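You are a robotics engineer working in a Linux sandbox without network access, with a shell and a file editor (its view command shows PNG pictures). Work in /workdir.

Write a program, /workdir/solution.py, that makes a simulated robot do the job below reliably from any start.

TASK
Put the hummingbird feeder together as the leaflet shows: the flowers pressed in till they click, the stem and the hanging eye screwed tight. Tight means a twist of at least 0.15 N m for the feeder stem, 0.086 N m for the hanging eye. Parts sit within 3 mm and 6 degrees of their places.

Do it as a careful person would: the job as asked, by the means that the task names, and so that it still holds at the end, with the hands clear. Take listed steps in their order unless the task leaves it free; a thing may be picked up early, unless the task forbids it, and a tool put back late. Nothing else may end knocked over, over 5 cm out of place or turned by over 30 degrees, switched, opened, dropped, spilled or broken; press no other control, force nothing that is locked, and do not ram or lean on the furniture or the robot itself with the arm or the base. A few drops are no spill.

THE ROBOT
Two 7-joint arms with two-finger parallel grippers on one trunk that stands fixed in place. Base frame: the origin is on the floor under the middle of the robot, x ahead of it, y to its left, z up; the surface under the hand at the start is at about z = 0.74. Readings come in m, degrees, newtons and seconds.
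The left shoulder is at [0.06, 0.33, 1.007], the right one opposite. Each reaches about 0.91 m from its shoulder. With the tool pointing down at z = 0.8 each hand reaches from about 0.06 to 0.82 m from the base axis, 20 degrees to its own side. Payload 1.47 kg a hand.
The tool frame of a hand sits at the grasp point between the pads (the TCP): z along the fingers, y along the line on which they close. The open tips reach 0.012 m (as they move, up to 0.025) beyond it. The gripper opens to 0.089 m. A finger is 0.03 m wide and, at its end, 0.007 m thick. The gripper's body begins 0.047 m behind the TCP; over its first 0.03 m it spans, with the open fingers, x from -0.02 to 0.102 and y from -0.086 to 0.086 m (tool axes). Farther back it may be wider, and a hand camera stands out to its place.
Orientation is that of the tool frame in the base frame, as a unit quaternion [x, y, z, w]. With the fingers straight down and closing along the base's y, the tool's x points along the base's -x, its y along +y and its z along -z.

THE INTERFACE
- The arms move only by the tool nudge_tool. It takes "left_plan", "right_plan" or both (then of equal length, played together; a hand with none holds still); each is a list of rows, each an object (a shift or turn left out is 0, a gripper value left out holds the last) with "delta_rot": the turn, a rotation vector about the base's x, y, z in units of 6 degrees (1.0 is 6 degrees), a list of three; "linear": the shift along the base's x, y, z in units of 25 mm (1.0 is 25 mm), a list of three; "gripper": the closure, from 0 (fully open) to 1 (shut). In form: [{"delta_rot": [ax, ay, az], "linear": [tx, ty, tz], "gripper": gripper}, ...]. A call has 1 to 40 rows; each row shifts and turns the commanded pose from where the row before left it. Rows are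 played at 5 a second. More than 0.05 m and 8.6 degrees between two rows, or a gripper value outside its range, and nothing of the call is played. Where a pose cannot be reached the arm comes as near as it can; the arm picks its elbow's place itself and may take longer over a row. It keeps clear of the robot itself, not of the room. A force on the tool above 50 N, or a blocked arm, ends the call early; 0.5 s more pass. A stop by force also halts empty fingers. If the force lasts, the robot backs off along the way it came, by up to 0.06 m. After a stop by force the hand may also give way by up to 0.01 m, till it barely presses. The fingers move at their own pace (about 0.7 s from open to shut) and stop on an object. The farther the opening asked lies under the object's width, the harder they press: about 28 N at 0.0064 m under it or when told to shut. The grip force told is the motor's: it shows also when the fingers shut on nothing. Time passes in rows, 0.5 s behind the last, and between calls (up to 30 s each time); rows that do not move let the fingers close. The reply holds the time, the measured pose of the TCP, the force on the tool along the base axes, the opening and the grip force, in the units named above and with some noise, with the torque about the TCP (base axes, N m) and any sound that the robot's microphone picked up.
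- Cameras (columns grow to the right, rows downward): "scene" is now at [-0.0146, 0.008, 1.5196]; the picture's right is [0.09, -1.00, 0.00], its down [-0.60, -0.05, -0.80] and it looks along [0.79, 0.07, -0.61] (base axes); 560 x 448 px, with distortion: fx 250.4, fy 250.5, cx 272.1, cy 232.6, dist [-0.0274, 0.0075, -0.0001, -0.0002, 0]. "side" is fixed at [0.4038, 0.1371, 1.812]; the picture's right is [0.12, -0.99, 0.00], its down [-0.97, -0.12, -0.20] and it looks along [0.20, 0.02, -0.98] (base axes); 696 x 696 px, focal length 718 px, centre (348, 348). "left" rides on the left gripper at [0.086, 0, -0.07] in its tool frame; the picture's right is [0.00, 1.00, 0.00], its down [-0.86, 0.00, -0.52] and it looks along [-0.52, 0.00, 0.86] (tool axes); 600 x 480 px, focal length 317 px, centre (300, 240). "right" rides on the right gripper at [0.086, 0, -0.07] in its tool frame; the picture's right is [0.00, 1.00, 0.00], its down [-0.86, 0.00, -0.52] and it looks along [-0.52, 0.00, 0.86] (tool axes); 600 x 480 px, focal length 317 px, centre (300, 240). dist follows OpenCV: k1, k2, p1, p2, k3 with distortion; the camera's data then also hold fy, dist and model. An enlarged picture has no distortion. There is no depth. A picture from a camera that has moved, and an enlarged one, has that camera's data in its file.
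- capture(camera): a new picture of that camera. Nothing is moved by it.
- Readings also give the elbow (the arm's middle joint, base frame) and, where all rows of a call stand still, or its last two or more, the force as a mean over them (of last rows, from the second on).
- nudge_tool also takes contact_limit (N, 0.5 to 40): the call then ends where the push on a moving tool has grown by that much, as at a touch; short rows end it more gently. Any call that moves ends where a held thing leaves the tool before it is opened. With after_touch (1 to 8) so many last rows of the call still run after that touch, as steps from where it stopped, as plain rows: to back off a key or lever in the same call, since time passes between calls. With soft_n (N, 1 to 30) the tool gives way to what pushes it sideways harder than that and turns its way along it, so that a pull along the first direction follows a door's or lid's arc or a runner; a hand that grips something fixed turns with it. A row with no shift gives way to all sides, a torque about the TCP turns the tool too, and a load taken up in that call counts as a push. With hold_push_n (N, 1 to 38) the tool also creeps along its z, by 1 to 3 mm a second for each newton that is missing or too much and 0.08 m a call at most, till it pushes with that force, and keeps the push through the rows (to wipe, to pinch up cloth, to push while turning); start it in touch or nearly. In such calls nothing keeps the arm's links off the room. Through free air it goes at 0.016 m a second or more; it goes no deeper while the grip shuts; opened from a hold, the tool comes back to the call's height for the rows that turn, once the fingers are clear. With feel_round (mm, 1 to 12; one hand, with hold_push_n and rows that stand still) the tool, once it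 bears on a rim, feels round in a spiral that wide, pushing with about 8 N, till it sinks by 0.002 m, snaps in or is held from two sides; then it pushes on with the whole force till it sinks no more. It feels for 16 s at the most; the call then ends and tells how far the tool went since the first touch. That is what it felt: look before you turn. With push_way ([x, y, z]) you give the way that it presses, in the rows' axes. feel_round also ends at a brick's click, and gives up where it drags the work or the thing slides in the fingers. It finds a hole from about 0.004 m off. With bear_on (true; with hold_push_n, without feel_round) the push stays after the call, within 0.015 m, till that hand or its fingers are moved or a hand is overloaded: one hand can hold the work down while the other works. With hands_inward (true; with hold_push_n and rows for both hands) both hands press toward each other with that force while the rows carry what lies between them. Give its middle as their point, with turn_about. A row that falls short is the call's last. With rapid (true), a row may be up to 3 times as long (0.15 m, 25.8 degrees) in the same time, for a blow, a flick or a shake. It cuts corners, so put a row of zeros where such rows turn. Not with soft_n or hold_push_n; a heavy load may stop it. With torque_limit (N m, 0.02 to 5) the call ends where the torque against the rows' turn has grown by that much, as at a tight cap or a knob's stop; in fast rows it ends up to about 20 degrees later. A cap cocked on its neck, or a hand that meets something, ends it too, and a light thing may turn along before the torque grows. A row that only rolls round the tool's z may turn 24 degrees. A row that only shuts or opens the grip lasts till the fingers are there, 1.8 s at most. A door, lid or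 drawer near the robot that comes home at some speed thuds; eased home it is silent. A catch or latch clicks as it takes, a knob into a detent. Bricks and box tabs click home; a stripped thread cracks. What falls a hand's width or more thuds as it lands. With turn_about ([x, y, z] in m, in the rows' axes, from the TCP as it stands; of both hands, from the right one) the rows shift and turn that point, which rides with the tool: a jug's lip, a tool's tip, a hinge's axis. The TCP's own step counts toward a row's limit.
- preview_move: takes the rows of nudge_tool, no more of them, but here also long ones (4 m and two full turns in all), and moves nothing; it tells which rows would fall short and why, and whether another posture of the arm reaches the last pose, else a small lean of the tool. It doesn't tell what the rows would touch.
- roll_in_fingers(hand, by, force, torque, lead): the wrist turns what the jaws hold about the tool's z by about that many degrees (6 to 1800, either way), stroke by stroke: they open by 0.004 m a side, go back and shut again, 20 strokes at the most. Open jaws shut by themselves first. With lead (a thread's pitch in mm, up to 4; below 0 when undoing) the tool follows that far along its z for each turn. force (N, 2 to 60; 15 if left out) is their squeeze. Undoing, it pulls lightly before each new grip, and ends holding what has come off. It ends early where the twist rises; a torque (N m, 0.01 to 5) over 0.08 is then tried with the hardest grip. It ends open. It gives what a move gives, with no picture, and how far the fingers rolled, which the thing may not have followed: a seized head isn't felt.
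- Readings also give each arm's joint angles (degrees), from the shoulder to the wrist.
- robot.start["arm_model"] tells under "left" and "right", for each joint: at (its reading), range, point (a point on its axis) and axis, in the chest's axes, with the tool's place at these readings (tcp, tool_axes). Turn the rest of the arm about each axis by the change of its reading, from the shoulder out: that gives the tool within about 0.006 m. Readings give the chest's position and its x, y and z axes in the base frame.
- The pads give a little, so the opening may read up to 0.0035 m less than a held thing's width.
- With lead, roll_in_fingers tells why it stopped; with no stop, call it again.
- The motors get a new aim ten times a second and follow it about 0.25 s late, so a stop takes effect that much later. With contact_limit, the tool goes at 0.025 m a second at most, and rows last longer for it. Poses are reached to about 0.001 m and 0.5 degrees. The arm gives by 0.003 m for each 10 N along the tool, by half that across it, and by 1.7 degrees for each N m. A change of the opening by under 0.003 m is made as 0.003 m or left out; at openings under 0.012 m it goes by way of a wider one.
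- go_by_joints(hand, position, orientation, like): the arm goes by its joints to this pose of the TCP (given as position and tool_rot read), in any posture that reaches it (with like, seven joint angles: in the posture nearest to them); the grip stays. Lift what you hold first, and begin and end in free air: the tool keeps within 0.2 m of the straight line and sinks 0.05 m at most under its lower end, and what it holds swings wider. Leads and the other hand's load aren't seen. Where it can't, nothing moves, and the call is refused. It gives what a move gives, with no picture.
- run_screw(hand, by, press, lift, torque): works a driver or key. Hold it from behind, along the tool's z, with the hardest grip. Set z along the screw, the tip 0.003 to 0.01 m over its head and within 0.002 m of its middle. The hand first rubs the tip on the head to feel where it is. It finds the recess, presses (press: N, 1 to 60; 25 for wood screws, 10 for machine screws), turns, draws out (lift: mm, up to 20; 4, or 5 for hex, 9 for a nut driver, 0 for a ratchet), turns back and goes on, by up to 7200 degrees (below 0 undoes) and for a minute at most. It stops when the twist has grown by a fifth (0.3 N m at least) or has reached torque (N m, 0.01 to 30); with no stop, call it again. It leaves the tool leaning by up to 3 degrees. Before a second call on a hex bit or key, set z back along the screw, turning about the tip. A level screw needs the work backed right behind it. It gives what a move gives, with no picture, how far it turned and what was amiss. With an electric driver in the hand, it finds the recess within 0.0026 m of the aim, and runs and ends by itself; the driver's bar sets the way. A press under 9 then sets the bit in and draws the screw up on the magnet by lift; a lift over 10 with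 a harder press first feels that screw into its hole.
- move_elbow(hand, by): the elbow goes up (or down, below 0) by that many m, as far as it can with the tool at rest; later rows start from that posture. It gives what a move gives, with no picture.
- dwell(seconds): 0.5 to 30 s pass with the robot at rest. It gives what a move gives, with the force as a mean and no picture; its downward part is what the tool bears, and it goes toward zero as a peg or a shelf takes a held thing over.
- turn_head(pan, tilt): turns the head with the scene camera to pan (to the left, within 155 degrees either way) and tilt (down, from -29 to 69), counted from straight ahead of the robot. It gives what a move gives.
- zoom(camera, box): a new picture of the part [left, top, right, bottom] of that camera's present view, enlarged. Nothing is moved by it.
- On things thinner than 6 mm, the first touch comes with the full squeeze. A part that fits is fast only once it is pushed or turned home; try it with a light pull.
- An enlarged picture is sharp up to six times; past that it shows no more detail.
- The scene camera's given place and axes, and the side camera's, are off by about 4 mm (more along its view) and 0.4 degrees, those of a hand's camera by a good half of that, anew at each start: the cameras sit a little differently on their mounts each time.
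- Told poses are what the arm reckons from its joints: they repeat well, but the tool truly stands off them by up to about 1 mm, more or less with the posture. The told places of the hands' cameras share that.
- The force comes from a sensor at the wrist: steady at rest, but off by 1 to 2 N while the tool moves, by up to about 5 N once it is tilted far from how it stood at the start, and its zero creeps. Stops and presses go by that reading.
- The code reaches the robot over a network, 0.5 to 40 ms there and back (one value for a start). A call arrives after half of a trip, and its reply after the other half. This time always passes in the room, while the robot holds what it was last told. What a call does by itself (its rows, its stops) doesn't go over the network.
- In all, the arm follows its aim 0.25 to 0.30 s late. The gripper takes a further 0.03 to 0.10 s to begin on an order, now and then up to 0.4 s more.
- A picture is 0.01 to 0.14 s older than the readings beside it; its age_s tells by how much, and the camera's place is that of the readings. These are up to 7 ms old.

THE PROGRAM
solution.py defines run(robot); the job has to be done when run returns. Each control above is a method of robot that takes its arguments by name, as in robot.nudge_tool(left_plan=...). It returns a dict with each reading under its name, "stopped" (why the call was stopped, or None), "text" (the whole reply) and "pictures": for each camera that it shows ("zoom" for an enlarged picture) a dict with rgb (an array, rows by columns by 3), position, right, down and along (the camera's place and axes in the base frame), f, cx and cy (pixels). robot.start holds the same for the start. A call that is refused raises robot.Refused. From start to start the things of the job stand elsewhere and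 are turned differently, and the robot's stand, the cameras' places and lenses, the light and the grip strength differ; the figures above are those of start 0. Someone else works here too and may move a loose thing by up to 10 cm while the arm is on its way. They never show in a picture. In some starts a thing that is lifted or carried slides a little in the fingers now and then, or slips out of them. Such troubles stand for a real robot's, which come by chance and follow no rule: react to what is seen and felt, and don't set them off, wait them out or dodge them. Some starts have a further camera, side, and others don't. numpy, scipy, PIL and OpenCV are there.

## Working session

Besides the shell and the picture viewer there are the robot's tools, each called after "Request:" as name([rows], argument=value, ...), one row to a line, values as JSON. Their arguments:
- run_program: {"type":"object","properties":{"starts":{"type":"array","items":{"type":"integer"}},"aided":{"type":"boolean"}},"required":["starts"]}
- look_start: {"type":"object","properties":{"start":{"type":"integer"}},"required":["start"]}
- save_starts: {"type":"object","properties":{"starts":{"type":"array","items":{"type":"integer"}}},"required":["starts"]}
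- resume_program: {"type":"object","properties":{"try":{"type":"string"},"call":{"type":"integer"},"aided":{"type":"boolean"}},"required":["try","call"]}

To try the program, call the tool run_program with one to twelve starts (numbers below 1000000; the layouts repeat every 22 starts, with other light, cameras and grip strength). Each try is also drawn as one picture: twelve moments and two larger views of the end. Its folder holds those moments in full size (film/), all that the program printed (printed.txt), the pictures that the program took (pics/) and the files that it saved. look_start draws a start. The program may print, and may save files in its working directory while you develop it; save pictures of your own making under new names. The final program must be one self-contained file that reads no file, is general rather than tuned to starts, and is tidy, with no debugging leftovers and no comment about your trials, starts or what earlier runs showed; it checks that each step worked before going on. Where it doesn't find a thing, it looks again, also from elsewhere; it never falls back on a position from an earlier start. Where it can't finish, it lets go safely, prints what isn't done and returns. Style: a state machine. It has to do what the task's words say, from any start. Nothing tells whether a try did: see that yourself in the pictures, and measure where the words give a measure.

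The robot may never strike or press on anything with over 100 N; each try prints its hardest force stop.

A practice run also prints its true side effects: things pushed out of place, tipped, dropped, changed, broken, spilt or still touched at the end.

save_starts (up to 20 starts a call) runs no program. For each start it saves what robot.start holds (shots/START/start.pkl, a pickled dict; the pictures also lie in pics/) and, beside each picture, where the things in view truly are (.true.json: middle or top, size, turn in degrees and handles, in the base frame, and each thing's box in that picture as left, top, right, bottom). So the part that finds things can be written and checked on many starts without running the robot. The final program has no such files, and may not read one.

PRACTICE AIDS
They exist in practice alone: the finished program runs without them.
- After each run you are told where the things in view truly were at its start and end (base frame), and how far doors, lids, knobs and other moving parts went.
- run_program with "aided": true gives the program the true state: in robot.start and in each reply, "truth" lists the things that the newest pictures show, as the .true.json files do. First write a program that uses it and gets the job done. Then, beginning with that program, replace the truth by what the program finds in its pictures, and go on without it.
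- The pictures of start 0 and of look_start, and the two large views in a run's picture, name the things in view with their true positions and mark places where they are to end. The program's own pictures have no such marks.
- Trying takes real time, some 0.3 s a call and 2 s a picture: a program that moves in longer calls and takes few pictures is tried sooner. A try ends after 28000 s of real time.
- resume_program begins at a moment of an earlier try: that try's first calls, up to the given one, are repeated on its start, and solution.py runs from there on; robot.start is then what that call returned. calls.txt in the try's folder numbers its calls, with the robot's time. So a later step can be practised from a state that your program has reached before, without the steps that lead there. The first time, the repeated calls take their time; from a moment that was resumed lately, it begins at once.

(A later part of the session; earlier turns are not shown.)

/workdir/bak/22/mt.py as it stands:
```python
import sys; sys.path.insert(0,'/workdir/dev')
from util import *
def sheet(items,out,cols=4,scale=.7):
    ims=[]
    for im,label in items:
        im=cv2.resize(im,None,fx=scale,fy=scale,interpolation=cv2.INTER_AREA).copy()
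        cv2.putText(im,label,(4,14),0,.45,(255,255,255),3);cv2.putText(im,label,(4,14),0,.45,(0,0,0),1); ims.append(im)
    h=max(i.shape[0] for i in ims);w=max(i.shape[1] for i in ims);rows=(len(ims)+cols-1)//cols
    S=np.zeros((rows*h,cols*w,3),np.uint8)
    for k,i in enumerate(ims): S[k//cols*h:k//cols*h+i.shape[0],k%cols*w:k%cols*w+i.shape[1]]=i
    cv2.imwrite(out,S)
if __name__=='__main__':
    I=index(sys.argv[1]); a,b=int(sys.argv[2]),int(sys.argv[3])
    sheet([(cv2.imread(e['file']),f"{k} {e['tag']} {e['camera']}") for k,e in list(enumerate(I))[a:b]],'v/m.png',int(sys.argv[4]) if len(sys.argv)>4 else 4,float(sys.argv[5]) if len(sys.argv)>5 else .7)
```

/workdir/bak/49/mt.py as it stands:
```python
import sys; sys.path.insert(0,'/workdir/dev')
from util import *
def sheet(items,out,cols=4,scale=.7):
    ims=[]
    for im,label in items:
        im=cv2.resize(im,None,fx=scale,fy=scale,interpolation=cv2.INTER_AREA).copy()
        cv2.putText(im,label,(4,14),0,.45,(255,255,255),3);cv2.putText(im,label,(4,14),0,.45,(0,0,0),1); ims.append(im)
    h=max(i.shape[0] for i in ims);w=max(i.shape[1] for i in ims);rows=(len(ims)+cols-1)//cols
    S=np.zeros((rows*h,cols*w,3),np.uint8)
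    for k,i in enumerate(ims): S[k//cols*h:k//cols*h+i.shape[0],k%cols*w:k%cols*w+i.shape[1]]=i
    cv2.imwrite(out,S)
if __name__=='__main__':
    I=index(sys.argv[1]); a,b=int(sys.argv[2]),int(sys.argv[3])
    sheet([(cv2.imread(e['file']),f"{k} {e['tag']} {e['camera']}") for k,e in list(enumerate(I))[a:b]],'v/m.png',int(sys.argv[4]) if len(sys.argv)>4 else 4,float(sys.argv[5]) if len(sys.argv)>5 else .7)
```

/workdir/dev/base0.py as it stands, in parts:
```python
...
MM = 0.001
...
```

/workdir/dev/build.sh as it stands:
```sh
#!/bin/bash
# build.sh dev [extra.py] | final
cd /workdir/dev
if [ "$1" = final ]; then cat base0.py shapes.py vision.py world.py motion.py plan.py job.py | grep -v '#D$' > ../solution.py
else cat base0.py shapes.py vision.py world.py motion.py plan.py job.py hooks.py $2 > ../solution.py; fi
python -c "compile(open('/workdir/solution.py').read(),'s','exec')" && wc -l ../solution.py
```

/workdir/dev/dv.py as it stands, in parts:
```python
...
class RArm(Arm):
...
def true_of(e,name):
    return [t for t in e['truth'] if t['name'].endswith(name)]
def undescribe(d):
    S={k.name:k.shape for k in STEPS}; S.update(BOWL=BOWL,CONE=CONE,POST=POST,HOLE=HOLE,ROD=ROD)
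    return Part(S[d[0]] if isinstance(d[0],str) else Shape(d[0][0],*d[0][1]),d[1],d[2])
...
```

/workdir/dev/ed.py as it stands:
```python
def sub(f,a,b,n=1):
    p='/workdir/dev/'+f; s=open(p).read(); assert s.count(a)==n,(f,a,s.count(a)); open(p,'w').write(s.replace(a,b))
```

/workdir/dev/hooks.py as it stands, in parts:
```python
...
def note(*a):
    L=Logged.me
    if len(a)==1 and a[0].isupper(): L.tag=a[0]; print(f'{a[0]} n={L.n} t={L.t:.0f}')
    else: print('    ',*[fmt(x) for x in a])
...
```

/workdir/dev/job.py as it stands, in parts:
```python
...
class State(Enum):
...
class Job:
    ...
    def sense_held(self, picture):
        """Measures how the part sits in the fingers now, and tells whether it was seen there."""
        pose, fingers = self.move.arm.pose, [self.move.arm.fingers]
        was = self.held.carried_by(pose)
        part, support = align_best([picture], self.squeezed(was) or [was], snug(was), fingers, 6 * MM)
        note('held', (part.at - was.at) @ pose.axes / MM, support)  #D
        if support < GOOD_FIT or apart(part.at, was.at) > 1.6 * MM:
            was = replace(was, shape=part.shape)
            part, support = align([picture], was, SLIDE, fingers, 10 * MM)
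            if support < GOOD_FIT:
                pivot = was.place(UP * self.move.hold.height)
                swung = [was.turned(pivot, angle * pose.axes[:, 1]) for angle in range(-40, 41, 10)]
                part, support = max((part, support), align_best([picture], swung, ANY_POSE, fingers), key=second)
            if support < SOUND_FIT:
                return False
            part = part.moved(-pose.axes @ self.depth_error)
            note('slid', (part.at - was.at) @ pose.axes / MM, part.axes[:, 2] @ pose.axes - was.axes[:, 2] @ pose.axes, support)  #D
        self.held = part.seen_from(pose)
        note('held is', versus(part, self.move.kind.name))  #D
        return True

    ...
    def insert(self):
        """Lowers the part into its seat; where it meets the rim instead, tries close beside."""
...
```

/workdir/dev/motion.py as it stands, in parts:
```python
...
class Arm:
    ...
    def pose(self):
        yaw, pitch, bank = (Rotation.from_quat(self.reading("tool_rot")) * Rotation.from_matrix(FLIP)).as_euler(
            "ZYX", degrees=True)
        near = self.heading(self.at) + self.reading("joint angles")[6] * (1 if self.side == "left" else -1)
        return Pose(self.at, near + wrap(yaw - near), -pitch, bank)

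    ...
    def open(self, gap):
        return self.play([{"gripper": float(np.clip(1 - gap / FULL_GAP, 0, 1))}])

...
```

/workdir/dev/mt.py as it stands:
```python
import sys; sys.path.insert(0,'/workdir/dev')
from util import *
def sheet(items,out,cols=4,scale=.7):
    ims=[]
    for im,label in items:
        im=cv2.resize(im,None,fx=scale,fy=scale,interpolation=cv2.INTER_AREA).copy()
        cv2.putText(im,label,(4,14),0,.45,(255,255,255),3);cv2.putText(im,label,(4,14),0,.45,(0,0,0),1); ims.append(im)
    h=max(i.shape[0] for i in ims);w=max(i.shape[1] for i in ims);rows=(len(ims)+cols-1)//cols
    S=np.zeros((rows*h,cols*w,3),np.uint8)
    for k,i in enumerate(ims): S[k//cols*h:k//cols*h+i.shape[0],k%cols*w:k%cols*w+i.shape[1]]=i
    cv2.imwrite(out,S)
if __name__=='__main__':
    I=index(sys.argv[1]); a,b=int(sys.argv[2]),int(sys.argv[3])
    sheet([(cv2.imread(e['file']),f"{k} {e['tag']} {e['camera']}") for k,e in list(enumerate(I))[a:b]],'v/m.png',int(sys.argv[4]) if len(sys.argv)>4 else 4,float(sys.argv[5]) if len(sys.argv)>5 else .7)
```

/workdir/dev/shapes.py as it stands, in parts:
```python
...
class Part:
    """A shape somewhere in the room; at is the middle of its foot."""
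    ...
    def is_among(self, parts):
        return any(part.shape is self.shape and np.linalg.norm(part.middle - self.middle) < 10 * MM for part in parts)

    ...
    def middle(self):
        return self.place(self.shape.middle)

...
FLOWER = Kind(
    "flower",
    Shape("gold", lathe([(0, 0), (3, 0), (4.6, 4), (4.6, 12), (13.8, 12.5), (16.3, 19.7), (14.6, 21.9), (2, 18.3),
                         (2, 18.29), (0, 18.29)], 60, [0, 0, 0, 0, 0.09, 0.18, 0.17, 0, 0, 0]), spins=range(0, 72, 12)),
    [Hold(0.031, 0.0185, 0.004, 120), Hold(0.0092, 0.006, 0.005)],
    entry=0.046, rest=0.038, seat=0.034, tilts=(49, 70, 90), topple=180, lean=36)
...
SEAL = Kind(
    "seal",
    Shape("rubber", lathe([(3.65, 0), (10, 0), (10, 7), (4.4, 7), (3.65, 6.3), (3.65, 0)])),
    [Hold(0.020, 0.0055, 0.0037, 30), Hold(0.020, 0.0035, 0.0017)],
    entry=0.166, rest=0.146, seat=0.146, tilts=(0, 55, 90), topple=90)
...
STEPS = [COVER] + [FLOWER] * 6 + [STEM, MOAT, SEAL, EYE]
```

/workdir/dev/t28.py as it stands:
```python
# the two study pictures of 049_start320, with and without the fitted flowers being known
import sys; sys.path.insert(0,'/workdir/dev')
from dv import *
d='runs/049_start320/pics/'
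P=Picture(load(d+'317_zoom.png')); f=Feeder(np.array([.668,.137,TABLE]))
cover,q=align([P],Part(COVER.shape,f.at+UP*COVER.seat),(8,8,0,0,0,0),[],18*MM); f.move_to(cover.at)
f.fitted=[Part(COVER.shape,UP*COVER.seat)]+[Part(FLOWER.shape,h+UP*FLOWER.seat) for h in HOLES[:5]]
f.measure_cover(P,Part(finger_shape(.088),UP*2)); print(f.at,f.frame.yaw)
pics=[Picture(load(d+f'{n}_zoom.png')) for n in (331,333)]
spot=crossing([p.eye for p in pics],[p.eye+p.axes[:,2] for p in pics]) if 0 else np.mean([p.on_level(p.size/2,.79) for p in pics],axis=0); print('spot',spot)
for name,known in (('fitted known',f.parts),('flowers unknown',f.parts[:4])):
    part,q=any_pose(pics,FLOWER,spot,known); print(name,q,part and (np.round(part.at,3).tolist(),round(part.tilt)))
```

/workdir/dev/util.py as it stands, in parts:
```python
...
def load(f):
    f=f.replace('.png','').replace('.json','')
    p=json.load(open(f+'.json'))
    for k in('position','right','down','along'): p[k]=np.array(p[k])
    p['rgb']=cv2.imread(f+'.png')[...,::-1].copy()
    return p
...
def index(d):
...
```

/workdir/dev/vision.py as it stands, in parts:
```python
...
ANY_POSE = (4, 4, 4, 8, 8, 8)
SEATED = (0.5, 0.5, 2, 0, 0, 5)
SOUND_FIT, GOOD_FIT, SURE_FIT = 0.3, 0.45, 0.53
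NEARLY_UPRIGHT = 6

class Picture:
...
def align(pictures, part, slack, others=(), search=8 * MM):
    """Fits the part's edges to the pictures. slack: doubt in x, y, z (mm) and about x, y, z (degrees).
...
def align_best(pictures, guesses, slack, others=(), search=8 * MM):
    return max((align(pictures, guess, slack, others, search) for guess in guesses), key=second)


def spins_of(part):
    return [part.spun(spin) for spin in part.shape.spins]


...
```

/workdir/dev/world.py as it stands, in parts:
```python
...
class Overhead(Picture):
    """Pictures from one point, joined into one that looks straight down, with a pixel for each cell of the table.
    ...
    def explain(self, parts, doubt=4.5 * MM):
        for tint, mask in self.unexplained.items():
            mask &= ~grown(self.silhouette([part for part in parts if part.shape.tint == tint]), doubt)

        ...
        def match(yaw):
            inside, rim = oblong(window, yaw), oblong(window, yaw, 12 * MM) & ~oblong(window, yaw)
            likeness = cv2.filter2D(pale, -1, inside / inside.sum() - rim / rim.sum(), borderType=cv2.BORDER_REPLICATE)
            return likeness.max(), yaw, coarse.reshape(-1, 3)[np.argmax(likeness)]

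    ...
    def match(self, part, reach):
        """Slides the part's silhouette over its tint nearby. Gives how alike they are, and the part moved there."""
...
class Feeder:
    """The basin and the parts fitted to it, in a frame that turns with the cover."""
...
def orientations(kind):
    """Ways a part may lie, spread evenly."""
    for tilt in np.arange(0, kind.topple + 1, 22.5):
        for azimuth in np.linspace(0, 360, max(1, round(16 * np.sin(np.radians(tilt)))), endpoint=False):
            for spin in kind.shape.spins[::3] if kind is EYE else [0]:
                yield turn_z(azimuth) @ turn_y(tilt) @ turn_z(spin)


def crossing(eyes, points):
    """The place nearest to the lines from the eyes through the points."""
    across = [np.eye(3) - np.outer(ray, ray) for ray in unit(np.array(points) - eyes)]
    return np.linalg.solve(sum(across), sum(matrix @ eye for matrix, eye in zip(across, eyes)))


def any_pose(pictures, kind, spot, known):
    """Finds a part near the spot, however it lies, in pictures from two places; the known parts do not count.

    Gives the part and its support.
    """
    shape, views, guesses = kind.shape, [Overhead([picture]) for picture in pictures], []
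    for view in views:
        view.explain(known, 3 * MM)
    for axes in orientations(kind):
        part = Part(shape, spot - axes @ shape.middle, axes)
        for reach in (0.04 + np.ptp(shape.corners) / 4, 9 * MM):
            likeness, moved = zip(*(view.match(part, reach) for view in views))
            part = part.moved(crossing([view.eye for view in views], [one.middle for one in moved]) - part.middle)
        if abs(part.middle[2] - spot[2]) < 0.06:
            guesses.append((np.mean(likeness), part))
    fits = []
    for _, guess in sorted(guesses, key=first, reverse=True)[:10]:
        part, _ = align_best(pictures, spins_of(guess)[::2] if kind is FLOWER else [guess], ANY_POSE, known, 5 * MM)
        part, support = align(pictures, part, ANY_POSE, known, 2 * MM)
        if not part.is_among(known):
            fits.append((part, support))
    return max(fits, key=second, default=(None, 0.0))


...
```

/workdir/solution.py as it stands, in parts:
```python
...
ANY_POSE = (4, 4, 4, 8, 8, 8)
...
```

```bash
cd /workdir; cat > dev/t32.py <<'E'
# all recorded studies: joint score against the score by picture
import sys; sys.path.insert(0,'/workdir/dev')
from dv import *
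import glob,re,os
from multiprocessing import Pool
def cases(d):
    I=index(d); st,S=pickle.load(open(d+'/snaps.pkl','rb')); t=open(d+'/printed.txt').read(); seen=[]
    for m in re.finditer(r'STUDY n=(\d+).*\n\s+study \[([-\d. ]+)\]',t):
        n=int(m.group(1)); spot=np.array(m.group(2).split(),float); sn=S[max(k for k in S if k<=n)]; cams=S[max(S)]['cams']
        if not sn['feeder'] or sum(np.linalg.norm(spot-s)<.02 for s in seen)>=2: continue
        seen.append(spot); at,axes,fitted,_=sn['feeder']; f=Feeder(at); f.frame.axes=axes; f.fitted=[undescribe(x) for x in fitted]
        es=[e for e in I if e['n']>n and e['tag']=='STUDY' and load(e['file'])['position'][0]>0][:3] if 0 else [e for e in I if e['n']>n and e['tag']=='STUDY'][:2]
        if len(es)<2 or cams[es[0]['camera']=='right'] is None: continue
        yield n,STEPS[len(fitted)],spot,f.parts,[Picture(load(e['file']),RArm(e).pose.axes@cams[e['camera']=='right']) for e in es],es[1]
def candidates(pictures,kind,spot,known):
    shape,views,guesses=kind.shape,[Overhead([p]) for p in pictures],[]
    for view in views: view.explain(known,3*MM)
    for axes in orientations(kind):
        part=Part(shape,spot-axes@shape.middle,axes)
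        for reach in (0.04+np.ptp(shape.corners)/4,9*MM):
            likeness,moved=zip(*(view.match(part,reach) for view in views))
            part=part.moved(crossing([view.eye for view in views],[one.middle for one in moved])-part.middle)
        if abs(part.middle[2]-spot[2])<0.06: guesses.append((np.mean(likeness),part))
    for _,guess in sorted(guesses,key=first,reverse=True)[:10]:
        part,_=align_best(pictures,spins_of(guess)[::2] if kind is FLOWER else [guess],ANY_POSE,known,5*MM)
        part,q=align(pictures,part,ANY_POSE,known,2*MM)
        if not part.is_among(known): yield part,q
def one(d):
    out=[]
    for n,kind,spot,known,pics,e in cases(d):
        rows=[]
        try:
            for part,q in candidates(pics,kind,spot,known):
                ts=true_of(e,kind.name.split()[-1]); t=min(ts,key=lambda t:np.linalg.norm(np.array(t['centre'])-part.middle),default=None)
                dt=t and abs(t['tilt']-part.tilt); dt=t and (min(dt,abs(180-t['tilt']-part.tilt)) if kind is SEAL else dt)
                ok=bool(t) and np.linalg.norm(np.array(t['centre'])-part.middle)<5*MM and dt<7
                rows.append((ok,q,np.mean([align([p],part,(.5,.5,.5,0,0,0),known,MM)[1] for p in pics]),np.mean([align([p],part,(.3,.3,.3,0,0,0),known,0)[1] for p in pics]),dt or 0))
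        except Setback: pass
        if rows: out.append((d[5:],n,kind.name,np.array(rows,float)))
    return out
if __name__=='__main__':
    R=sum(Pool(2).map(one,sorted(glob.glob('runs/040*')+glob.glob('runs/050*')),1),[]); pickle.dump(R,open('v/t32.pkl','wb'))
E
cat > dev/t33.py <<'E'
import pickle,numpy as np
np.set_printoptions(precision=2,suppress=True,linewidth=200)
R=pickle.load(open('/workdir/v/t32.pkl','rb')); print(len(R),'studies;',sum(r[3][:,0].any() for r in R),'with a right candidate')
for c in (1,2,3):
    B=np.array([r[3][np.argmax(r[3][:,c])][[0,c]] for r in R]); has=np.array([r[3][:,0].any() for r in R])
    print(c,'right best',int(B[:,0].sum()),'lowest',np.sort(B[B[:,0]>0,1])[:14],'\n   wrong best, top',np.sort(B[B[:,0]==0,1])[::-1][:16])
    print('   wrong',[(r[0][-3:],r[1],r[2][-4:],round(b[1],2),int(r[3][np.argmax(r[3][:,c]),4]),int(h)) for r,b,h in zip(R,B,has) if not b[0] and b[1]>.44])
E
time OMP_NUM_THREADS=1 timeout 3000 python dev/t32.py; python dev/t33.py
```

```text
multiprocessing.pool.RemoteTraceback: 
"""
Traceback (most recent call last):
  File "/workdir/dev/t32.py", line 33, in one
    for part,q in candidates(pics,kind,spot,known):
                  ~~~~~~~~~~^^^^^^^^^^^^^^^^^^^^^^
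  File "/workdir/dev/t32.py", line 22, in candidates
    part=part.moved(crossing([view.eye for view in views],[one.middle for one in moved])-part.middle)
                    ~~~~~~~~^^^^^^^^^^^^^^^^^^^^^^^^^^^^^^^^^^^^^^^^^^^^^^^^^^^^^^^^^^^^
  File "dev/world.py", line 245, in crossing
    return np.linalg.solve(sum(across), sum(matrix @ eye for matrix, eye in zip(across, eyes)))
           ~~~~~~~~~~~~~~~^^^^^^^^^^^^^^^^^^^^^^^^^^^^^^^^^^^^^^^^^^^^^^^^^^^^^^^^^^^^^^^^^^^^^
numpy.linalg.LinAlgError: Singular matrix
"""

The above exception was the direct cause of the following exception:

Traceback (most recent call last):
  File "/workdir/dev/t32.py", line 42, in <module>
    R=sum(Pool(2).map(one,sorted(glob.glob('runs/040*')+glob.glob('runs/050*')),1),[]); pickle.dump(R,open('v/t32.pkl','wb'))
          ~~~~~~~~~~~^^^^^^^^^^^^^^^^^^^^^^^^^^^^^^^^^^^^^^^^^^^^^^^^^^^^^^^^^^^^^
numpy.linalg.LinAlgError: Singular matrix

real	6m21.951s
user	11m47.782s
sys	0m2.577s
Traceback (most recent call last):
  File "/workdir/dev/t33.py", line 3, in <module>
    R=pickle.load(open('/workdir/v/t32.pkl','rb')); print(len(R),'studies;',sum(r[3][:,0].any() for r in R),'with a right candidate')
                  ~~~~^^^^^^^^^^^^^^^^^^^^^^^^^^^
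FileNotFoundError: [Errno 2] No such file or directory: '/workdir/v/t32.pkl'
```

```bash
cd /workdir; sed -i 's/except Setback: pass/except (Setback,ValueError) as x: print(d,n,repr(x),[e.eye for e in pics])/' dev/t32.py; time OMP_NUM_THREADS=1 timeout 570 python dev/t32.py; python dev/t33.py
```

```text
runs/040_start32 425 LinAlgError('Singular matrix') [array([0.67, 0.06, 0.91]), array([0.67, 0.06, 0.91])]
201 studies; 173 with a right candidate
1 right best 169 lowest [0.39 0.4  0.48 0.53 0.53 0.54 0.54 0.58 0.59 0.59 0.59 0.6  0.61 0.61] 
   wrong best, top [0.89 0.59 0.57 0.53 0.49 0.48 0.46 0.45 0.44 0.43 0.39 0.38 0.37 0.35 0.35 0.35]
   wrong [('t28', 103, 'ower', np.float64(0.49), 18, 0), ('t28', 144, 'ower', np.float64(0.45), 18, 0), ('t32', 1068, 'seal', np.float64(0.57), 58, 0), ('t35', 535, 'moat', np.float64(0.59), 52, 0), ('400', 563, 'moat', np.float64(0.53), 0, 0), ('400', 592, 'moat', np.float64(0.89), 0, 0), ('401', 174, 'ower', np.float64(0.46), 168, 0), ('406', 294, 'ower', np.float64(0.48), 12, 1)]
2 right best 171 lowest [0.38 0.59 0.61 0.64 0.65 0.65 0.65 0.66 0.66 0.66 0.66 0.67 0.67 0.67] 
   wrong best, top [0.93 0.63 0.59 0.53 0.53 0.51 0.5  0.5  0.49 0.46 0.44 0.42 0.39 0.36 0.33 0.32]
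   wrong [('t28', 103, 'ower', np.float64(0.51), 18, 0), ('t28', 144, 'ower', np.float64(0.5), 18, 0), ('t28', 887, ' eye', np.float64(0.52), 36, 0), ('t32', 1068, 'seal', np.float64(0.59), 58, 0), ('t35', 535, 'moat', np.float64(0.63), 52, 0), ('t55', 546, 'moat', np.float64(0.46), 9, 1), ('400', 563, 'moat', np.float64(0.53), 0, 0), ('400', 592, 'moat', np.float64(0.93), 0, 0), ('401', 145, 'ower', np.float64(0.5), 17, 0), ('401', 174, 'ower', np.float64(0.49), 17, 0)]
3 right best 171 lowest [0.4  0.6  0.61 0.64 0.64 0.65 0.65 0.66 0.66 0.66 0.66 0.67 0.67 0.67] 
   wrong best, top [0.93 0.63 0.59 0.53 0.51 0.51 0.5  0.5  0.48 0.46 0.44 0.41 0.39 0.35 0.34 0.33]
   wrong [('t28', 103, 'ower', np.float64(0.51), 18, 0), ('t28', 144, 'ower', np.float64(0.5), 18, 0), ('t28', 887, ' eye', np.float64(0.51), 36, 0), ('t32', 1068, 'seal', np.float64(0.59), 58, 0), ('t35', 535, 'moat', np.float64(0.63), 52, 0), ('t55', 546, 'moat', np.float64(0.46), 9, 1), ('400', 563, 'moat', np.float64(0.53), 0, 0), ('400', 592, 'moat', np.float64(0.93), 0, 0), ('401', 145, 'ower', np.float64(0.5), 17, 0), ('401', 174, 'ower', np.float64(0.48), 17, 0)]
real	6m0.060s
user	11m16.005s
sys	0m2.266s
```

```bash
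cd /workdir; python - <<'E'
import sys; sys.path.insert(0,'dev')
from ed import sub
sub('world.py','''    Gives the part and its support.
''','''    Gives the part and its support. The pictures never agree exactly, so each is allowed a little shift of its own.
''')
sub('world.py','''        part, support = align(pictures, part, ANY_POSE, known, 2 * MM)
        if not part.is_among(known):
            fits.append((part, support))
''','''        part, _ = align(pictures, part, ANY_POSE, known, 2 * MM)
        if not part.is_among(known):
            fits.append((part, np.mean([align([picture], part, HAIR, known, 0)[1] for picture in pictures])))
''')
sub('vision.py','''SEATED = (0.5, 0.5, 2, 0, 0, 5)
''','''SEATED = (0.5, 0.5, 2, 0, 0, 5)
HAIR = (0.3, 0.3, 0.3, 0, 0, 0)
''')
sub('job.py','''        if support < GOOD_FIT:
            return State.CHOOSE
''','''        if support < SURE_FIT:
            return State.CHOOSE
''')
E
python dev/t28.py; dev/build.sh final; awk 'length>120' solution.py; dev/build.sh dev drop.py
```

```text
[0.67 0.14 0.74] 9.93145175146804
spot [0.66 0.09 0.79]
fitted known 0.3866892911010558 ([0.597, 0.051, 0.772], 138)
flowers unknown 0.8720908478635037 ([0.649, 0.081, 0.77], 2)
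1743 ../solution.py
1887 ../solution.py
```

Request:
run_program(starts=[406,306,405,408,409,410,411,412,413,414], aided=true)

```text
start 406: the program ran to its end; ended at 1517 s after 967 calls; force stops 0; side effects: hf seal on the floor; picture: runs/051_start406/film.png
truly, at the start (base frame, m): feeder basin middle [0.713, 0.169, 0.778], turned -90.0 degrees; feeder cover middle [0.705, 0.383, 0.755], turned -90.0 degrees; ant moat middle [0.816, -0.102, 0.753], turned -91.0 degrees; moat seal middle [0.745, -0.139, 0.744], turned -90.0 degrees; feeder flower middle [0.564, -0.017, 0.757], turned -64.0 degrees; feeder flower middle [0.593, -0.074, 0.757], turned -64.0 degrees; feeder flower middle [0.621, -0.132, 0.757], turned -64.0 degrees; feeder flower middle [0.622, 0.011, 0.757], turned -64.0 degrees; feeder flower middle [0.65, -0.046, 0.757], turned -64.0 degrees; feeder flower middle [0.679, -0.103, 0.757], turned -64.0 degrees; feeder stem middle [0.806, 0.05, 0.791], turned -65.0 degrees; hanging eye middle [0.796, -0.24, 0.764], turned -96.0 degrees; flower block middle [0.621, -0.06, 0.749], turned -64.0 degrees
truly, at the end (base frame, m): feeder basin middle [0.656, 0.204, 0.778], turned -121.0 degrees; feeder cover middle [0.656, 0.204, 0.789], turned -176.0 degrees; ant moat middle [0.656, 0.204, 0.876], turned -13.0 degrees; moat seal middle [0.91, -0.207, 0.004], turned 35.0 degrees; feeder flower middle [0.624, 0.251, 0.785], turned 8.0 degrees; feeder flower middle [0.712, 0.208, 0.785], turned -29.0 degrees; feeder flower middle [0.631, 0.154, 0.785], turned -136.0 degrees; feeder flower middle [0.687, 0.158, 0.785], turned -78.0 degrees; feeder flower middle [0.6, 0.2, 0.785], turned -4.0 degrees; feeder flower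 middle [0.68, 0.255, 0.785], turned -7.0 degrees; feeder stem middle [0.656, 0.204, 0.855], turned 33.0 degrees; hanging eye middle [0.796, -0.24, 0.764], turned -96.0 degrees

start 306: the program ran to its end; ended at 1234 s after 833 calls; force stops 0; side effects: none; picture: runs/051_start306/film.png
truly, at the start (base frame, m): feeder basin middle [0.716, 0.143, 0.778], turned -100.0 degrees; feeder cover middle [0.683, 0.418, 0.755], turned -110.0 degrees; ant moat middle [0.81, -0.122, 0.753], turned -51.0 degrees; moat seal middle [0.742, -0.148, 0.744], turned -80.0 degrees; feeder flower middle [0.545, -0.021, 0.757], turned -89.0 degrees; feeder flower middle [0.546, -0.085, 0.757], turned -89.0 degrees; feeder flower middle [0.547, -0.149, 0.757], turned -89.0 degrees; feeder flower middle [0.609, -0.02, 0.757], turned -89.0 degrees; feeder flower middle [0.61, -0.084, 0.757], turned -89.0 degrees; feeder flower middle [0.611, -0.148, 0.757], turned -89.0 degrees; feeder stem middle [0.858, 0.014, 0.791], turned -91.0 degrees; hanging eye middle [0.678, -0.102, 0.764], turned -128.0 degrees; flower block middle [0.578, -0.085, 0.749], turned -89.0 degrees
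truly, at the end (base frame, m): feeder basin middle [0.645, 0.17, 0.778], turned -123.0 degrees; feeder cover middle [0.645, 0.171, 0.789], turned -155.0 degrees; ant moat middle [0.646, 0.17, 0.876], turned -72.0 degrees; moat seal middle [0.646, 0.17, 0.89], turned -168.0 degrees; feeder flower middle [0.691, 0.138, 0.785], turned -49.0 degrees; feeder flower middle [0.599, 0.203, 0.785], turned -91.0 degrees; feeder flower middle [0.65, 0.226, 0.785], turned -174.0 degrees; feeder flower middle [0.696, 0.194, 0.785], turned -165.0 degrees; feeder flower middle [0.594, 0.147, 0.785], turned -114.0 degrees; feeder flower middle [0.64, 0.115, 0.785], turned -109.0 degrees; feeder stem middle [0.645, 0.17, 0.855], turned -18.0 degrees; hanging eye middle [0.645, 0.17, 0.918], turned 57.0 degrees

start 405: the program ran to its end; ended at 1168 s after 786 calls; force stops 0; side effects: none; picture: runs/051_start405/film.png
truly, at the start (base frame, m): feeder basin middle [0.7, 0.149, 0.778], turned -88.0 degrees; feeder cover middle [0.765, 0.385, 0.755], turned -89.0 degrees; ant moat middle [0.834, -0.111, 0.753], turned -74.0 degrees; moat seal middle [0.654, -0.222, 0.744], turned -93.0 degrees; feeder flower middle [0.618, -0.001, 0.757], turned -112.0 degrees; feeder flower middle [0.595, -0.06, 0.757], turned -112.0 degrees; feeder flower middle [0.571, -0.12, 0.757], turned -112.0 degrees; feeder flower middle [0.678, -0.025, 0.757], turned -112.0 degrees; feeder flower middle [0.654, -0.084, 0.757], turned -112.0 degrees; feeder flower middle [0.63, -0.144, 0.757], turned -112.0 degrees; feeder stem middle [0.792, 0.016, 0.791], turned -65.0 degrees; hanging eye middle [0.783, -0.233, 0.764], turned -107.0 degrees; flower block middle [0.624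, -0.072, 0.749], turned -112.0 degrees
truly, at the end (base frame, m): feeder basin middle [0.651, 0.179, 0.778], turned -97.0 degrees; feeder cover middle [0.651, 0.179, 0.789], turned -131.0 degrees; ant moat middle [0.651, 0.18, 0.876], turned -69.0 degrees; moat seal middle [0.651, 0.18, 0.89], turned -57.0 degrees; feeder flower middle [0.706, 0.168, 0.785], turned -98.0 degrees; feeder flower middle [0.596, 0.189, 0.785], turned -155.0 degrees; feeder flower middle [0.614, 0.136, 0.785], turned -169.0 degrees; feeder flower middle [0.632, 0.232, 0.785], turned -141.0 degrees; feeder flower middle [0.669, 0.126, 0.785], turned -174.0 degrees; feeder flower middle [0.688, 0.221, 0.785], turned -73.0 degrees; feeder stem middle [0.651, 0.179, 0.855], turned 30.0 degrees; hanging eye middle [0.651, 0.179, 0.918], turned 61.0 degrees

start 408: the program ran to its end; ended at 1574 s after 1007 calls; force stops 0; side effects: none; picture: runs/051_start408/film.png
truly, at the start (base frame, m): feeder basin middle [0.668, 0.137, 0.778], turned -77.0 degrees; feeder cover middle [0.673, 0.374, 0.755], turned -88.0 degrees; ant moat middle [0.777, -0.072, 0.753], turned -98.0 degrees; moat seal middle [0.722, -0.169, 0.744], turned -117.0 degrees; feeder flower middle [0.565, -0.014, 0.757], turned -98.0 degrees; feeder flower middle [0.556, -0.078, 0.757], turned -98.0 degrees; feeder flower middle [0.547, -0.141, 0.757], turned -98.0 degrees; feeder flower middle [0.628, -0.023, 0.757], turned -98.0 degrees; feeder flower middle [0.619, -0.086, 0.757], turned -98.0 degrees; feeder flower middle [0.611, -0.15, 0.757], turned -98.0 degrees; feeder stem middle [0.693, -0.011, 0.791], turned -98.0 degrees; hanging eye middle [0.693, -0.086, 0.764], turned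 -101.0 degrees; flower block middle [0.588, -0.082, 0.749], turned -98.0 degrees
truly, at the end (base frame, m): feeder basin middle [0.652, 0.18, 0.778], turned 46.0 degrees; feeder cover middle [0.652, 0.179, 0.789], turned 10.0 degrees; ant moat middle [0.652, 0.179, 0.876], turned 78.0 degrees; moat seal middle [0.652, 0.179, 0.89], turned -92.0 degrees; feeder flower middle [0.616, 0.222, 0.785], turned 101.0 degrees; feeder flower middle [0.689, 0.137, 0.785], turned 57.0 degrees; feeder flower middle [0.671, 0.232, 0.785], turned -13.0 degrees; feeder flower middle [0.633, 0.127, 0.785], turned -175.0 degrees; feeder flower middle [0.597, 0.169, 0.785], turned 19.0 degrees; feeder flower middle [0.708, 0.189, 0.785], turned -18.0 degrees; feeder stem middle [0.652, 0.18, 0.855], turned 63.0 degrees; hanging eye middle [0.652, 0.18, 0.918], turned 69.0 degrees

start 409: the program ran to its end; ended at 1154 s after 804 calls; force stops 0; side effects: none; picture: runs/051_start409/film.png
truly, at the start (base frame, m): feeder basin middle [0.66, 0.169, 0.778], turned -90.0 degrees; feeder cover middle [0.667, 0.421, 0.755], turned -95.0 degrees; ant moat middle [0.757, -0.037, 0.753], turned -75.0 degrees; moat seal middle [0.747, -0.149, 0.744], turned -89.0 degrees; feeder flower middle [0.611, -0.022, 0.757], turned -109.0 degrees; feeder flower middle [0.59, -0.083, 0.757], turned -109.0 degrees; feeder flower middle [0.57, -0.143, 0.757], turned -109.0 degrees; feeder flower middle [0.671, -0.043, 0.757], turned -109.0 degrees; feeder flower middle [0.651, -0.103, 0.757], turned -109.0 degrees; feeder flower middle [0.63, -0.164, 0.757], turned -109.0 degrees; feeder stem middle [0.746, 0.048, 0.791], turned -101.0 degrees; hanging eye middle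 [0.827, -0.23, 0.764], turned -63.0 degrees; flower block middle [0.621, -0.093, 0.749], turned -109.0 degrees
truly, at the end (base frame, m): feeder basin middle [0.662, 0.271, 0.778], turned -140.0 degrees; feeder cover middle [0.662, 0.272, 0.789], turned -166.0 degrees; ant moat middle [0.662, 0.271, 0.876], turned -44.0 degrees; moat seal middle [0.663, 0.271, 0.89], turned -38.0 degrees; feeder flower middle [0.701, 0.232, 0.785], turned 163.0 degrees; feeder flower middle [0.623, 0.311, 0.785], turned -135.0 degrees; feeder flower middle [0.677, 0.326, 0.785], turned 160.0 degrees; feeder flower middle [0.716, 0.285, 0.785], turned -95.0 degrees; feeder flower middle [0.608, 0.257, 0.785], turned -94.0 degrees; feeder flower middle [0.647, 0.217, 0.785], turned -122.0 degrees; feeder stem middle [0.662, 0.271, 0.855], turned -53.0 degrees; hanging eye middle [0.662, 0.271, 0.918], turned 63.0 degrees

start 410: the program ran to its end; ended at 2036 s after 1358 calls; force stops 0; side effects: none; picture: runs/051_start410/film.png
truly, at the start (base frame, m): feeder basin middle [0.646, 0.142, 0.778], turned -73.0 degrees; feeder cover middle [0.659, 0.409, 0.755], turned -103.0 degrees; ant moat middle [0.802, -0.085, 0.753], turned -85.0 degrees; moat seal middle [0.751, -0.205, 0.744], turned -126.0 degrees; feeder flower middle [0.609, -0.044, 0.757], turned -106.0 degrees; feeder flower middle [0.591, -0.105, 0.757], turned -106.0 degrees; feeder flower middle [0.573, -0.167, 0.757], turned -106.0 degrees; feeder flower middle [0.67, -0.062, 0.757], turned -106.0 degrees; feeder flower middle [0.652, -0.123, 0.757], turned -106.0 degrees; feeder flower middle [0.634, -0.185, 0.757], turned -106.0 degrees; feeder stem middle [0.802, -0.002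, 0.791], turned -59.0 degrees; hanging eye middle [0.817, -0.183, 0.764], turned -74.0 degrees; flower block middle [0.621, -0.114, 0.749], turned -106.0 degrees
truly, at the end (base frame, m): feeder basin middle [0.676, 0.275, 0.778], turned -110.0 degrees; feeder cover middle [0.676, 0.275, 0.789], turned 165.0 degrees; ant moat middle [0.677, 0.275, 0.876], turned -18.0 degrees; moat seal middle [0.677, 0.275, 0.89], turned 116.0 degrees; feeder flower middle [0.716, 0.314, 0.785], turned 115.0 degrees; feeder flower middle [0.662, 0.329, 0.785], turned -117.0 degrees; feeder flower middle [0.637, 0.236, 0.785], turned -36.0 degrees; feeder flower middle [0.69, 0.221, 0.785], turned -66.0 degrees; feeder flower middle [0.73, 0.26, 0.785], turned -28.0 degrees; feeder flower middle [0.622, 0.29, 0.785], turned -103.0 degrees; feeder stem middle [0.676, 0.275, 0.855], turned 55.0 degrees; hanging eye middle [0.676, 0.275, 0.918], turned 71.0 degrees; flower block middle [0.621, -0.114, 0.749], turned -106.0 degrees

start 411: the program ran to its end; ended at 1164 s after 804 calls; force stops 0; side effects: none; picture: runs/051_start411/film.png
truly, at the start (base frame, m): feeder basin middle [0.666, 0.157, 0.778], turned -113.0 degrees; feeder cover middle [0.707, 0.444, 0.755], turned -110.0 degrees; ant moat middle [0.747, -0.015, 0.753], turned -114.0 degrees; moat seal middle [0.729, -0.177, 0.744], turned -61.0 degrees; feeder flower middle [0.566, -0.05, 0.757], turned -89.0 degrees; feeder flower middle [0.567, -0.114, 0.757], turned -89.0 degrees; feeder flower middle [0.568, -0.178, 0.757], turned -89.0 degrees; feeder flower middle [0.63, -0.049, 0.757], turned -89.0 degrees; feeder flower middle [0.631, -0.113, 0.757], turned -89.0 degrees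; feeder flower middle [0.632, -0.177, 0.757], turned -89.0 degrees; feeder stem middle [0.827, 0.114, 0.791], turned -102.0 degrees; hanging eye middle [0.831, -0.153, 0.764], turned -67.0 degrees; flower block middle [0.599, -0.114, 0.749], turned -89.0 degrees
truly, at the end (base frame, m): feeder basin middle [0.668, 0.157, 0.778], turned -124.0 degrees; feeder cover middle [0.667, 0.157, 0.789], turned -147.0 degrees; ant moat middle [0.668, 0.158, 0.876], turned -128.0 degrees; moat seal middle [0.667, 0.157, 0.89], turned -24.0 degrees; feeder flower middle [0.717, 0.132, 0.785], turned -33.0 degrees; feeder flower middle [0.67, 0.101, 0.785], turned -106.0 degrees; feeder flower middle [0.714, 0.188, 0.785], turned 24.0 degrees; feeder flower middle [0.617, 0.182, 0.785], turned 8.0 degrees; feeder flower middle [0.621, 0.126, 0.785], turned 22.0 degrees; feeder flower middle [0.664, 0.213, 0.785], turned -114.0 degrees; feeder stem middle [0.668, 0.157, 0.855], turned 76.0 degrees; hanging eye middle [0.668, 0.157, 0.918], turned 57.0 degrees; flower block middle [0.6, -0.113, 0.749], turned -89.0 degrees

start 412: the program ran to its end; ended at 1452 s after 926 calls; force stops 0; side effects: none; picture: runs/051_start412/film.png
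truly, at the start (base frame, m): feeder basin middle [0.708, 0.124, 0.778], turned -89.0 degrees; feeder cover middle [0.662, 0.429, 0.755], turned -107.0 degrees; ant moat middle [0.771, -0.033, 0.753], turned -78.0 degrees; moat seal middle [0.868, -0.073, 0.744], turned -120.0 degrees; feeder flower middle [0.558, -0.035, 0.757], turned -94.0 degrees; feeder flower middle [0.553, -0.099, 0.757], turned -94.0 degrees; feeder flower middle [0.548, -0.163, 0.757], turned -94.0 degrees; feeder flower middle [0.622, -0.04, 0.757], turned -94.0 degrees; feeder flower middle [0.617, -0.104, 0.757], turned -94.0 degrees; feeder flower middle [0.612, -0.168, 0.757], turned -94.0 degrees; feeder stem middle [0.681, -0.011, 0.791], turned -94.0 degrees; hanging eye middle [0.74, -0.222, 0.764], turned -116.0 degrees; flower block middle [0.585, -0.101, 0.749], turned -94.0 degrees
truly, at the end (base frame, m): feeder basin middle [0.657, 0.21, 0.778], turned 138.0 degrees; feeder cover middle [0.658, 0.21, 0.789], turned 101.0 degrees; ant moat middle [0.658, 0.21, 0.876], turned -118.0 degrees; moat seal middle [0.658, 0.21, 0.89], turned -59.0 degrees; feeder flower middle [0.615, 0.174, 0.785], turned 172.0 degrees; feeder flower middle [0.7, 0.247, 0.785], turned 175.0 degrees; feeder flower middle [0.647, 0.265, 0.785], turned 84.0 degrees; feeder flower middle [0.668, 0.155, 0.785], turned -7.0 degrees; feeder flower middle [0.711, 0.191, 0.785], turned -51.0 degrees; feeder flower middle [0.605, 0.229, 0.785], turned 141.0 degrees; feeder stem middle [0.657, 0.21, 0.855], turned -117.0 degrees; hanging eye middle [0.657, 0.21, 0.918], turned -175.0 degrees; flower block middle [0.573, -0.112, 0.749], turned -94.0 degrees

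start 413: the program ran to its end; ended at 1339 s after 869 calls; force stops 0; side effects: none; picture: runs/051_start413/film.png
truly, at the start (base frame, m): feeder basin middle [0.658, 0.14, 0.778], turned -73.0 degrees; feeder cover middle [0.676, 0.435, 0.755], turned -99.0 degrees; ant moat middle [0.78, -0.083, 0.753], turned -81.0 degrees; moat seal middle [0.731, -0.183, 0.744], turned -103.0 degrees; feeder flower middle [0.566, -0.066, 0.757], turned -77.0 degrees; feeder flower middle [0.58, -0.129, 0.757], turned -77.0 degrees; feeder flower middle [0.595, -0.191, 0.757], turned -77.0 degrees; feeder flower middle [0.628, -0.052, 0.757], turned -77.0 degrees; feeder flower middle [0.643, -0.114, 0.757], turned -77.0 degrees; feeder flower middle [0.657, -0.176, 0.757], turned -77.0 degrees; feeder stem middle [0.858, 0.065, 0.791], turned -74.0 degrees; hanging eye middle [0.878, -0.139, 0.764], turned -114.0 degrees; flower block middle [0.611, -0.121, 0.749], turned -77.0 degrees
truly, at the end (base frame, m): feeder basin middle [0.654, 0.179, 0.778], turned -150.0 degrees; feeder cover middle [0.654, 0.18, 0.789], turned 154.0 degrees; ant moat middle [0.654, 0.18, 0.876], turned -132.0 degrees; moat seal middle [0.654, 0.179, 0.89], turned -138.0 degrees; feeder flower middle [0.658, 0.124, 0.785], turned -145.0 degrees; feeder flower middle [0.604, 0.205, 0.785], turned 135.0 degrees; feeder flower middle [0.608, 0.149, 0.785], turned -131.0 degrees; feeder flower middle [0.651, 0.236, 0.785], turned -139.0 degrees; feeder flower middle [0.704, 0.155, 0.785], turned 105.0 degrees; feeder flower middle [0.701, 0.211, 0.785], turned -111.0 degrees; feeder stem middle [0.654, 0.179, 0.855], turned -77.0 degrees; hanging eye middle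 [0.654, 0.179, 0.918], turned -8.0 degrees; flower block middle [0.612, -0.12, 0.749], turned -77.0 degrees

start 414: the program ran to its end; ended at 901 s after 627 calls; force stops 0; side effects: none; picture: runs/051_start414/film.png
truly, at the start (base frame, m): feeder basin middle [0.725, 0.15, 0.778], turned -92.0 degrees; feeder cover middle [0.691, 0.419, 0.755], turned -60.0 degrees; ant moat middle [0.804, -0.052, 0.753], turned -104.0 degrees; moat seal middle [0.734, -0.172, 0.744], turned -113.0 degrees; feeder flower middle [0.609, -0.028, 0.757], turned -119.0 degrees; feeder flower middle [0.578, -0.084, 0.757], turned -119.0 degrees; feeder flower middle [0.547, -0.14, 0.757], turned -119.0 degrees; feeder flower middle [0.665, -0.059, 0.757], turned -119.0 degrees; feeder flower middle [0.634, -0.115, 0.757], turned -119.0 degrees; feeder flower middle [0.603, -0.171, 0.757], turned -119.0 degrees; feeder stem middle [0.805, 0.015, 0.791], turned -91.0 degrees; hanging eye middle [0.785, -0.245, 0.764], turned -93.0 degrees; flower block middle [0.606, -0.099, 0.749], turned -119.0 degrees
truly, at the end (base frame, m): feeder basin middle [0.65, 0.168, 0.778], turned -111.0 degrees; feeder cover middle [0.65, 0.167, 0.789], turned -102.0 degrees; ant moat middle [0.65, 0.167, 0.876], turned -95.0 degrees; moat seal middle [0.65, 0.168, 0.89], turned -76.0 degrees; feeder flower middle [0.691, 0.129, 0.785], turned -164.0 degrees; feeder flower middle [0.608, 0.205, 0.785], turned -174.0 degrees; feeder flower middle [0.662, 0.222, 0.785], turned -29.0 degrees; feeder flower middle [0.638, 0.112, 0.785], turned -169.0 degrees; feeder flower middle [0.596, 0.15, 0.785], turned -165.0 degrees; feeder flower middle [0.703, 0.184,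 0.785], turned -106.0 degrees; feeder stem middle [0.65, 0.168, 0.855], turned -148.0 degrees; hanging eye middle [0.65, 0.168, 0.918], turned 58.0 degrees
```

```bash
cd /workdir; dev/build.sh final; mkdir -p bak/51; cp dev/*.py solution.py bak/51/; python dev/sb.py 051 | awk 'length>135 || /^==/ || /Not/' | cut -c1-700
```

```text
1743 ../solution.py
== 051_start306
== 051_start405
 n600-781 r4>0 DROP:eye [.801 -.189 .748 104] r8>0 !APPROACH:_hanging_eye_not_as_seen@633 s.72:102/104 r12>104 s.76:104/104 l60>14 s.82:0/0 l0>seat => ok
== 051_start406
 n0-112 l0>seat DROP:cover [.707 .325 .777 14] l0>seat !APPROACH:_cover_not_as_seen@45 s.23:4/15 SEARCH@59 s.84:15/15 l-12>0 l0>seat => ok
 n710-965 r0>0 l0>seat DROP:seal [.910 -.207 .004 0] SEARCH@758 s.00:68/0 s.30:50/0 s.14:51/0 s.39:52/0 SEARCH@776 s.23:50/0 s.09:74/0 s.18:54/0 SEARCH@793 s.06:24/0 SEARCH@799 s.25:84/0 SEARCH@805 s.00:89/0 SEARCH@813 s? !STUDY:_no_hand_can_look_at_that_pl@820 SEARCH@828 s.29:110/0 s.30:66/0 s.41:16/0 s.24:101/0 SEARCH@847 s.12:49/0 s.00:90/0 SEARCH@857 l0>seat !APPROACH:_seal_not_as_seen@861 s.25:45/0 SEARCH@880 s? SEARCH@886 s.25:89/0 SEARCH@894 s.00:70/0 s.25:63/0 SEARCH@904 s.20:13/0 SEARCH@910 s.24:30/0 SEARCH@918 s.02:48/0 SEARCH@925 !SEARCH:_seal_nowhere_be_seen@925 SEARCH@933 s.26:109/0 s.00:45/0 s.08:52/0 s.00:45/0 SEARCH@952 s.39:107/0 SEARCH@958 s.13:106/0 => Not done: seal, hang
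== 051_start408
 n271-453 s.47:129/180 SEARCH@281 s.49:163/180 SEARCH@287 s.45:114/180 SEARCH@299 SEARCH@301 SEARCH@303 SEARCH@306 SEARCH@309 !SEARCH:_flower_nowhere_be_seen@309 s.48:115/180 SEARCH@321 s.48:161/180 SEARCH@327 s.55:163/180 DRAW@335 s.73:179/180 NUDGE@355 s.78:179/180 l60>90 s.78:89/90 l8>49 s.72:50/50 l16>seat => ok
 n733-1002 r0>0 DROP:eye [.623 .038 .748 104] l0>seat !APPROACH:_hanging_eye_not_as_seen@765 s.82:103/104 l0>104 s.80:102/104 l40>14 !SLIP@837 l0>seat !APPROACH:_hanging_eye_not_as_seen@852 s.80:102/104 l40>14 s.77:1/0 DRAW@910 l0>seat => ok
== 051_start409
 n261-358 s.74:107/105 l0>49 DROP:flower [.612 .089 .749 49] s.30:63/49 s.40:73/49 SEARCH@306 s.77:50/49 DRAW@312 s.82:49/49 l36>seat => ok
== 051_start410
 n190-386 s.62:179/180 l0>seat DROP:flower [.598 .008 .751 180 .618 -.080 .768 49] s.63:179/180 l12>seat l0>seat !AIM:_flower_has_slid_too_far_finge@258 s.64:178/180 l12>seat !APPROACH:_flower_not_as_seen@286 s.88:49/49 s.54:179/180 l-20>49 s.69:50/50 s.19:124/180 s.38:119/180 l24>seat => ok
 n493-757 s.64:179/180 DRAW@506 s.67:179/180 NUDGE@531 s.67:179/180 l64>90 s.81:89/90 l12>49 s.55:62/50 l56>seat !APPROACH:_flower_not_as_seen@596 s.64:51/50 l36>seat DROP:flower [.598 .091 .751 180] s.64:179/180 DRAW@647 s.40:163/180 s.66:179/180 l64>90 s.84:90/90 l8>49 s.75:50/50 l40>seat => ok
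 n757-963 l24>0 DROP:stem [.803 .019 .752 90] s.84:90/90 l64>0 !GRIP:_fingers_met_something_way_st@799 s.83:90/90 l64>0 !GRIP:_fingers_met_something_way_st@826 s.81:90/90 l48>0 l0>seat => ok
 n963-1084 l36>seat DROP:moat [.802 -.086 .772 0] l12>seat !APPROACH:_ant_moat_not_as_seen@995 s.62:128/0 NUDGE@1014 s.99:180/180 l-24>99 s.97:0/0 l0>seat => ok
== 051_start411
== 051_start412
 n177-308 s.90:49/49 l0>seat DROP:flower [.575 .033 .749 49 .615 .009 .751 180] s.77:49/49 s.68:180/180 l60>90 s.84:89/90 s.78:49/49 l28>49 s.65:50/50 s.25:2/50 s.78:49/49 l48>seat => ok
 n632-760 r40>0 DROP:seal [.883 -.110 .749 90] r44>0 !APPROACH:_seal_not_as_seen@665 s.76:92/90 r40>90 s.53:90/90 l8>55 s.82:2/0 l0>seat => ok
== 051_start413
 n609-864 r44>0 r48>0 l0>seat DROP:eye [.528 -.020 .748 104] l0>seat !APPROACH:_hanging_eye_not_as_seen@671 s.88:104/104 NUDGE@691 s.82:102/104 DRAW@704 s.87:104/104 NUDGE@727 s.87:104/104 l-40>14 s.86:0/0 l0>seat => ok
== 051_start414
```

```bash
cd /workdir; md5sum solution.py; grep -c "note(\|#D\|truth\|pickle\|open(" solution.py; grep -n "open(" solution.py | grep -v "\.open(\|def open" ; awk 'length>120' solution.py | wc -l; python -m pyflakes solution.py 2>&1 | head
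```

```text
6b6cf998c0907d6df079deef46f13cb9  solution.py
8
0
python3.13: No module named pyflakes
```

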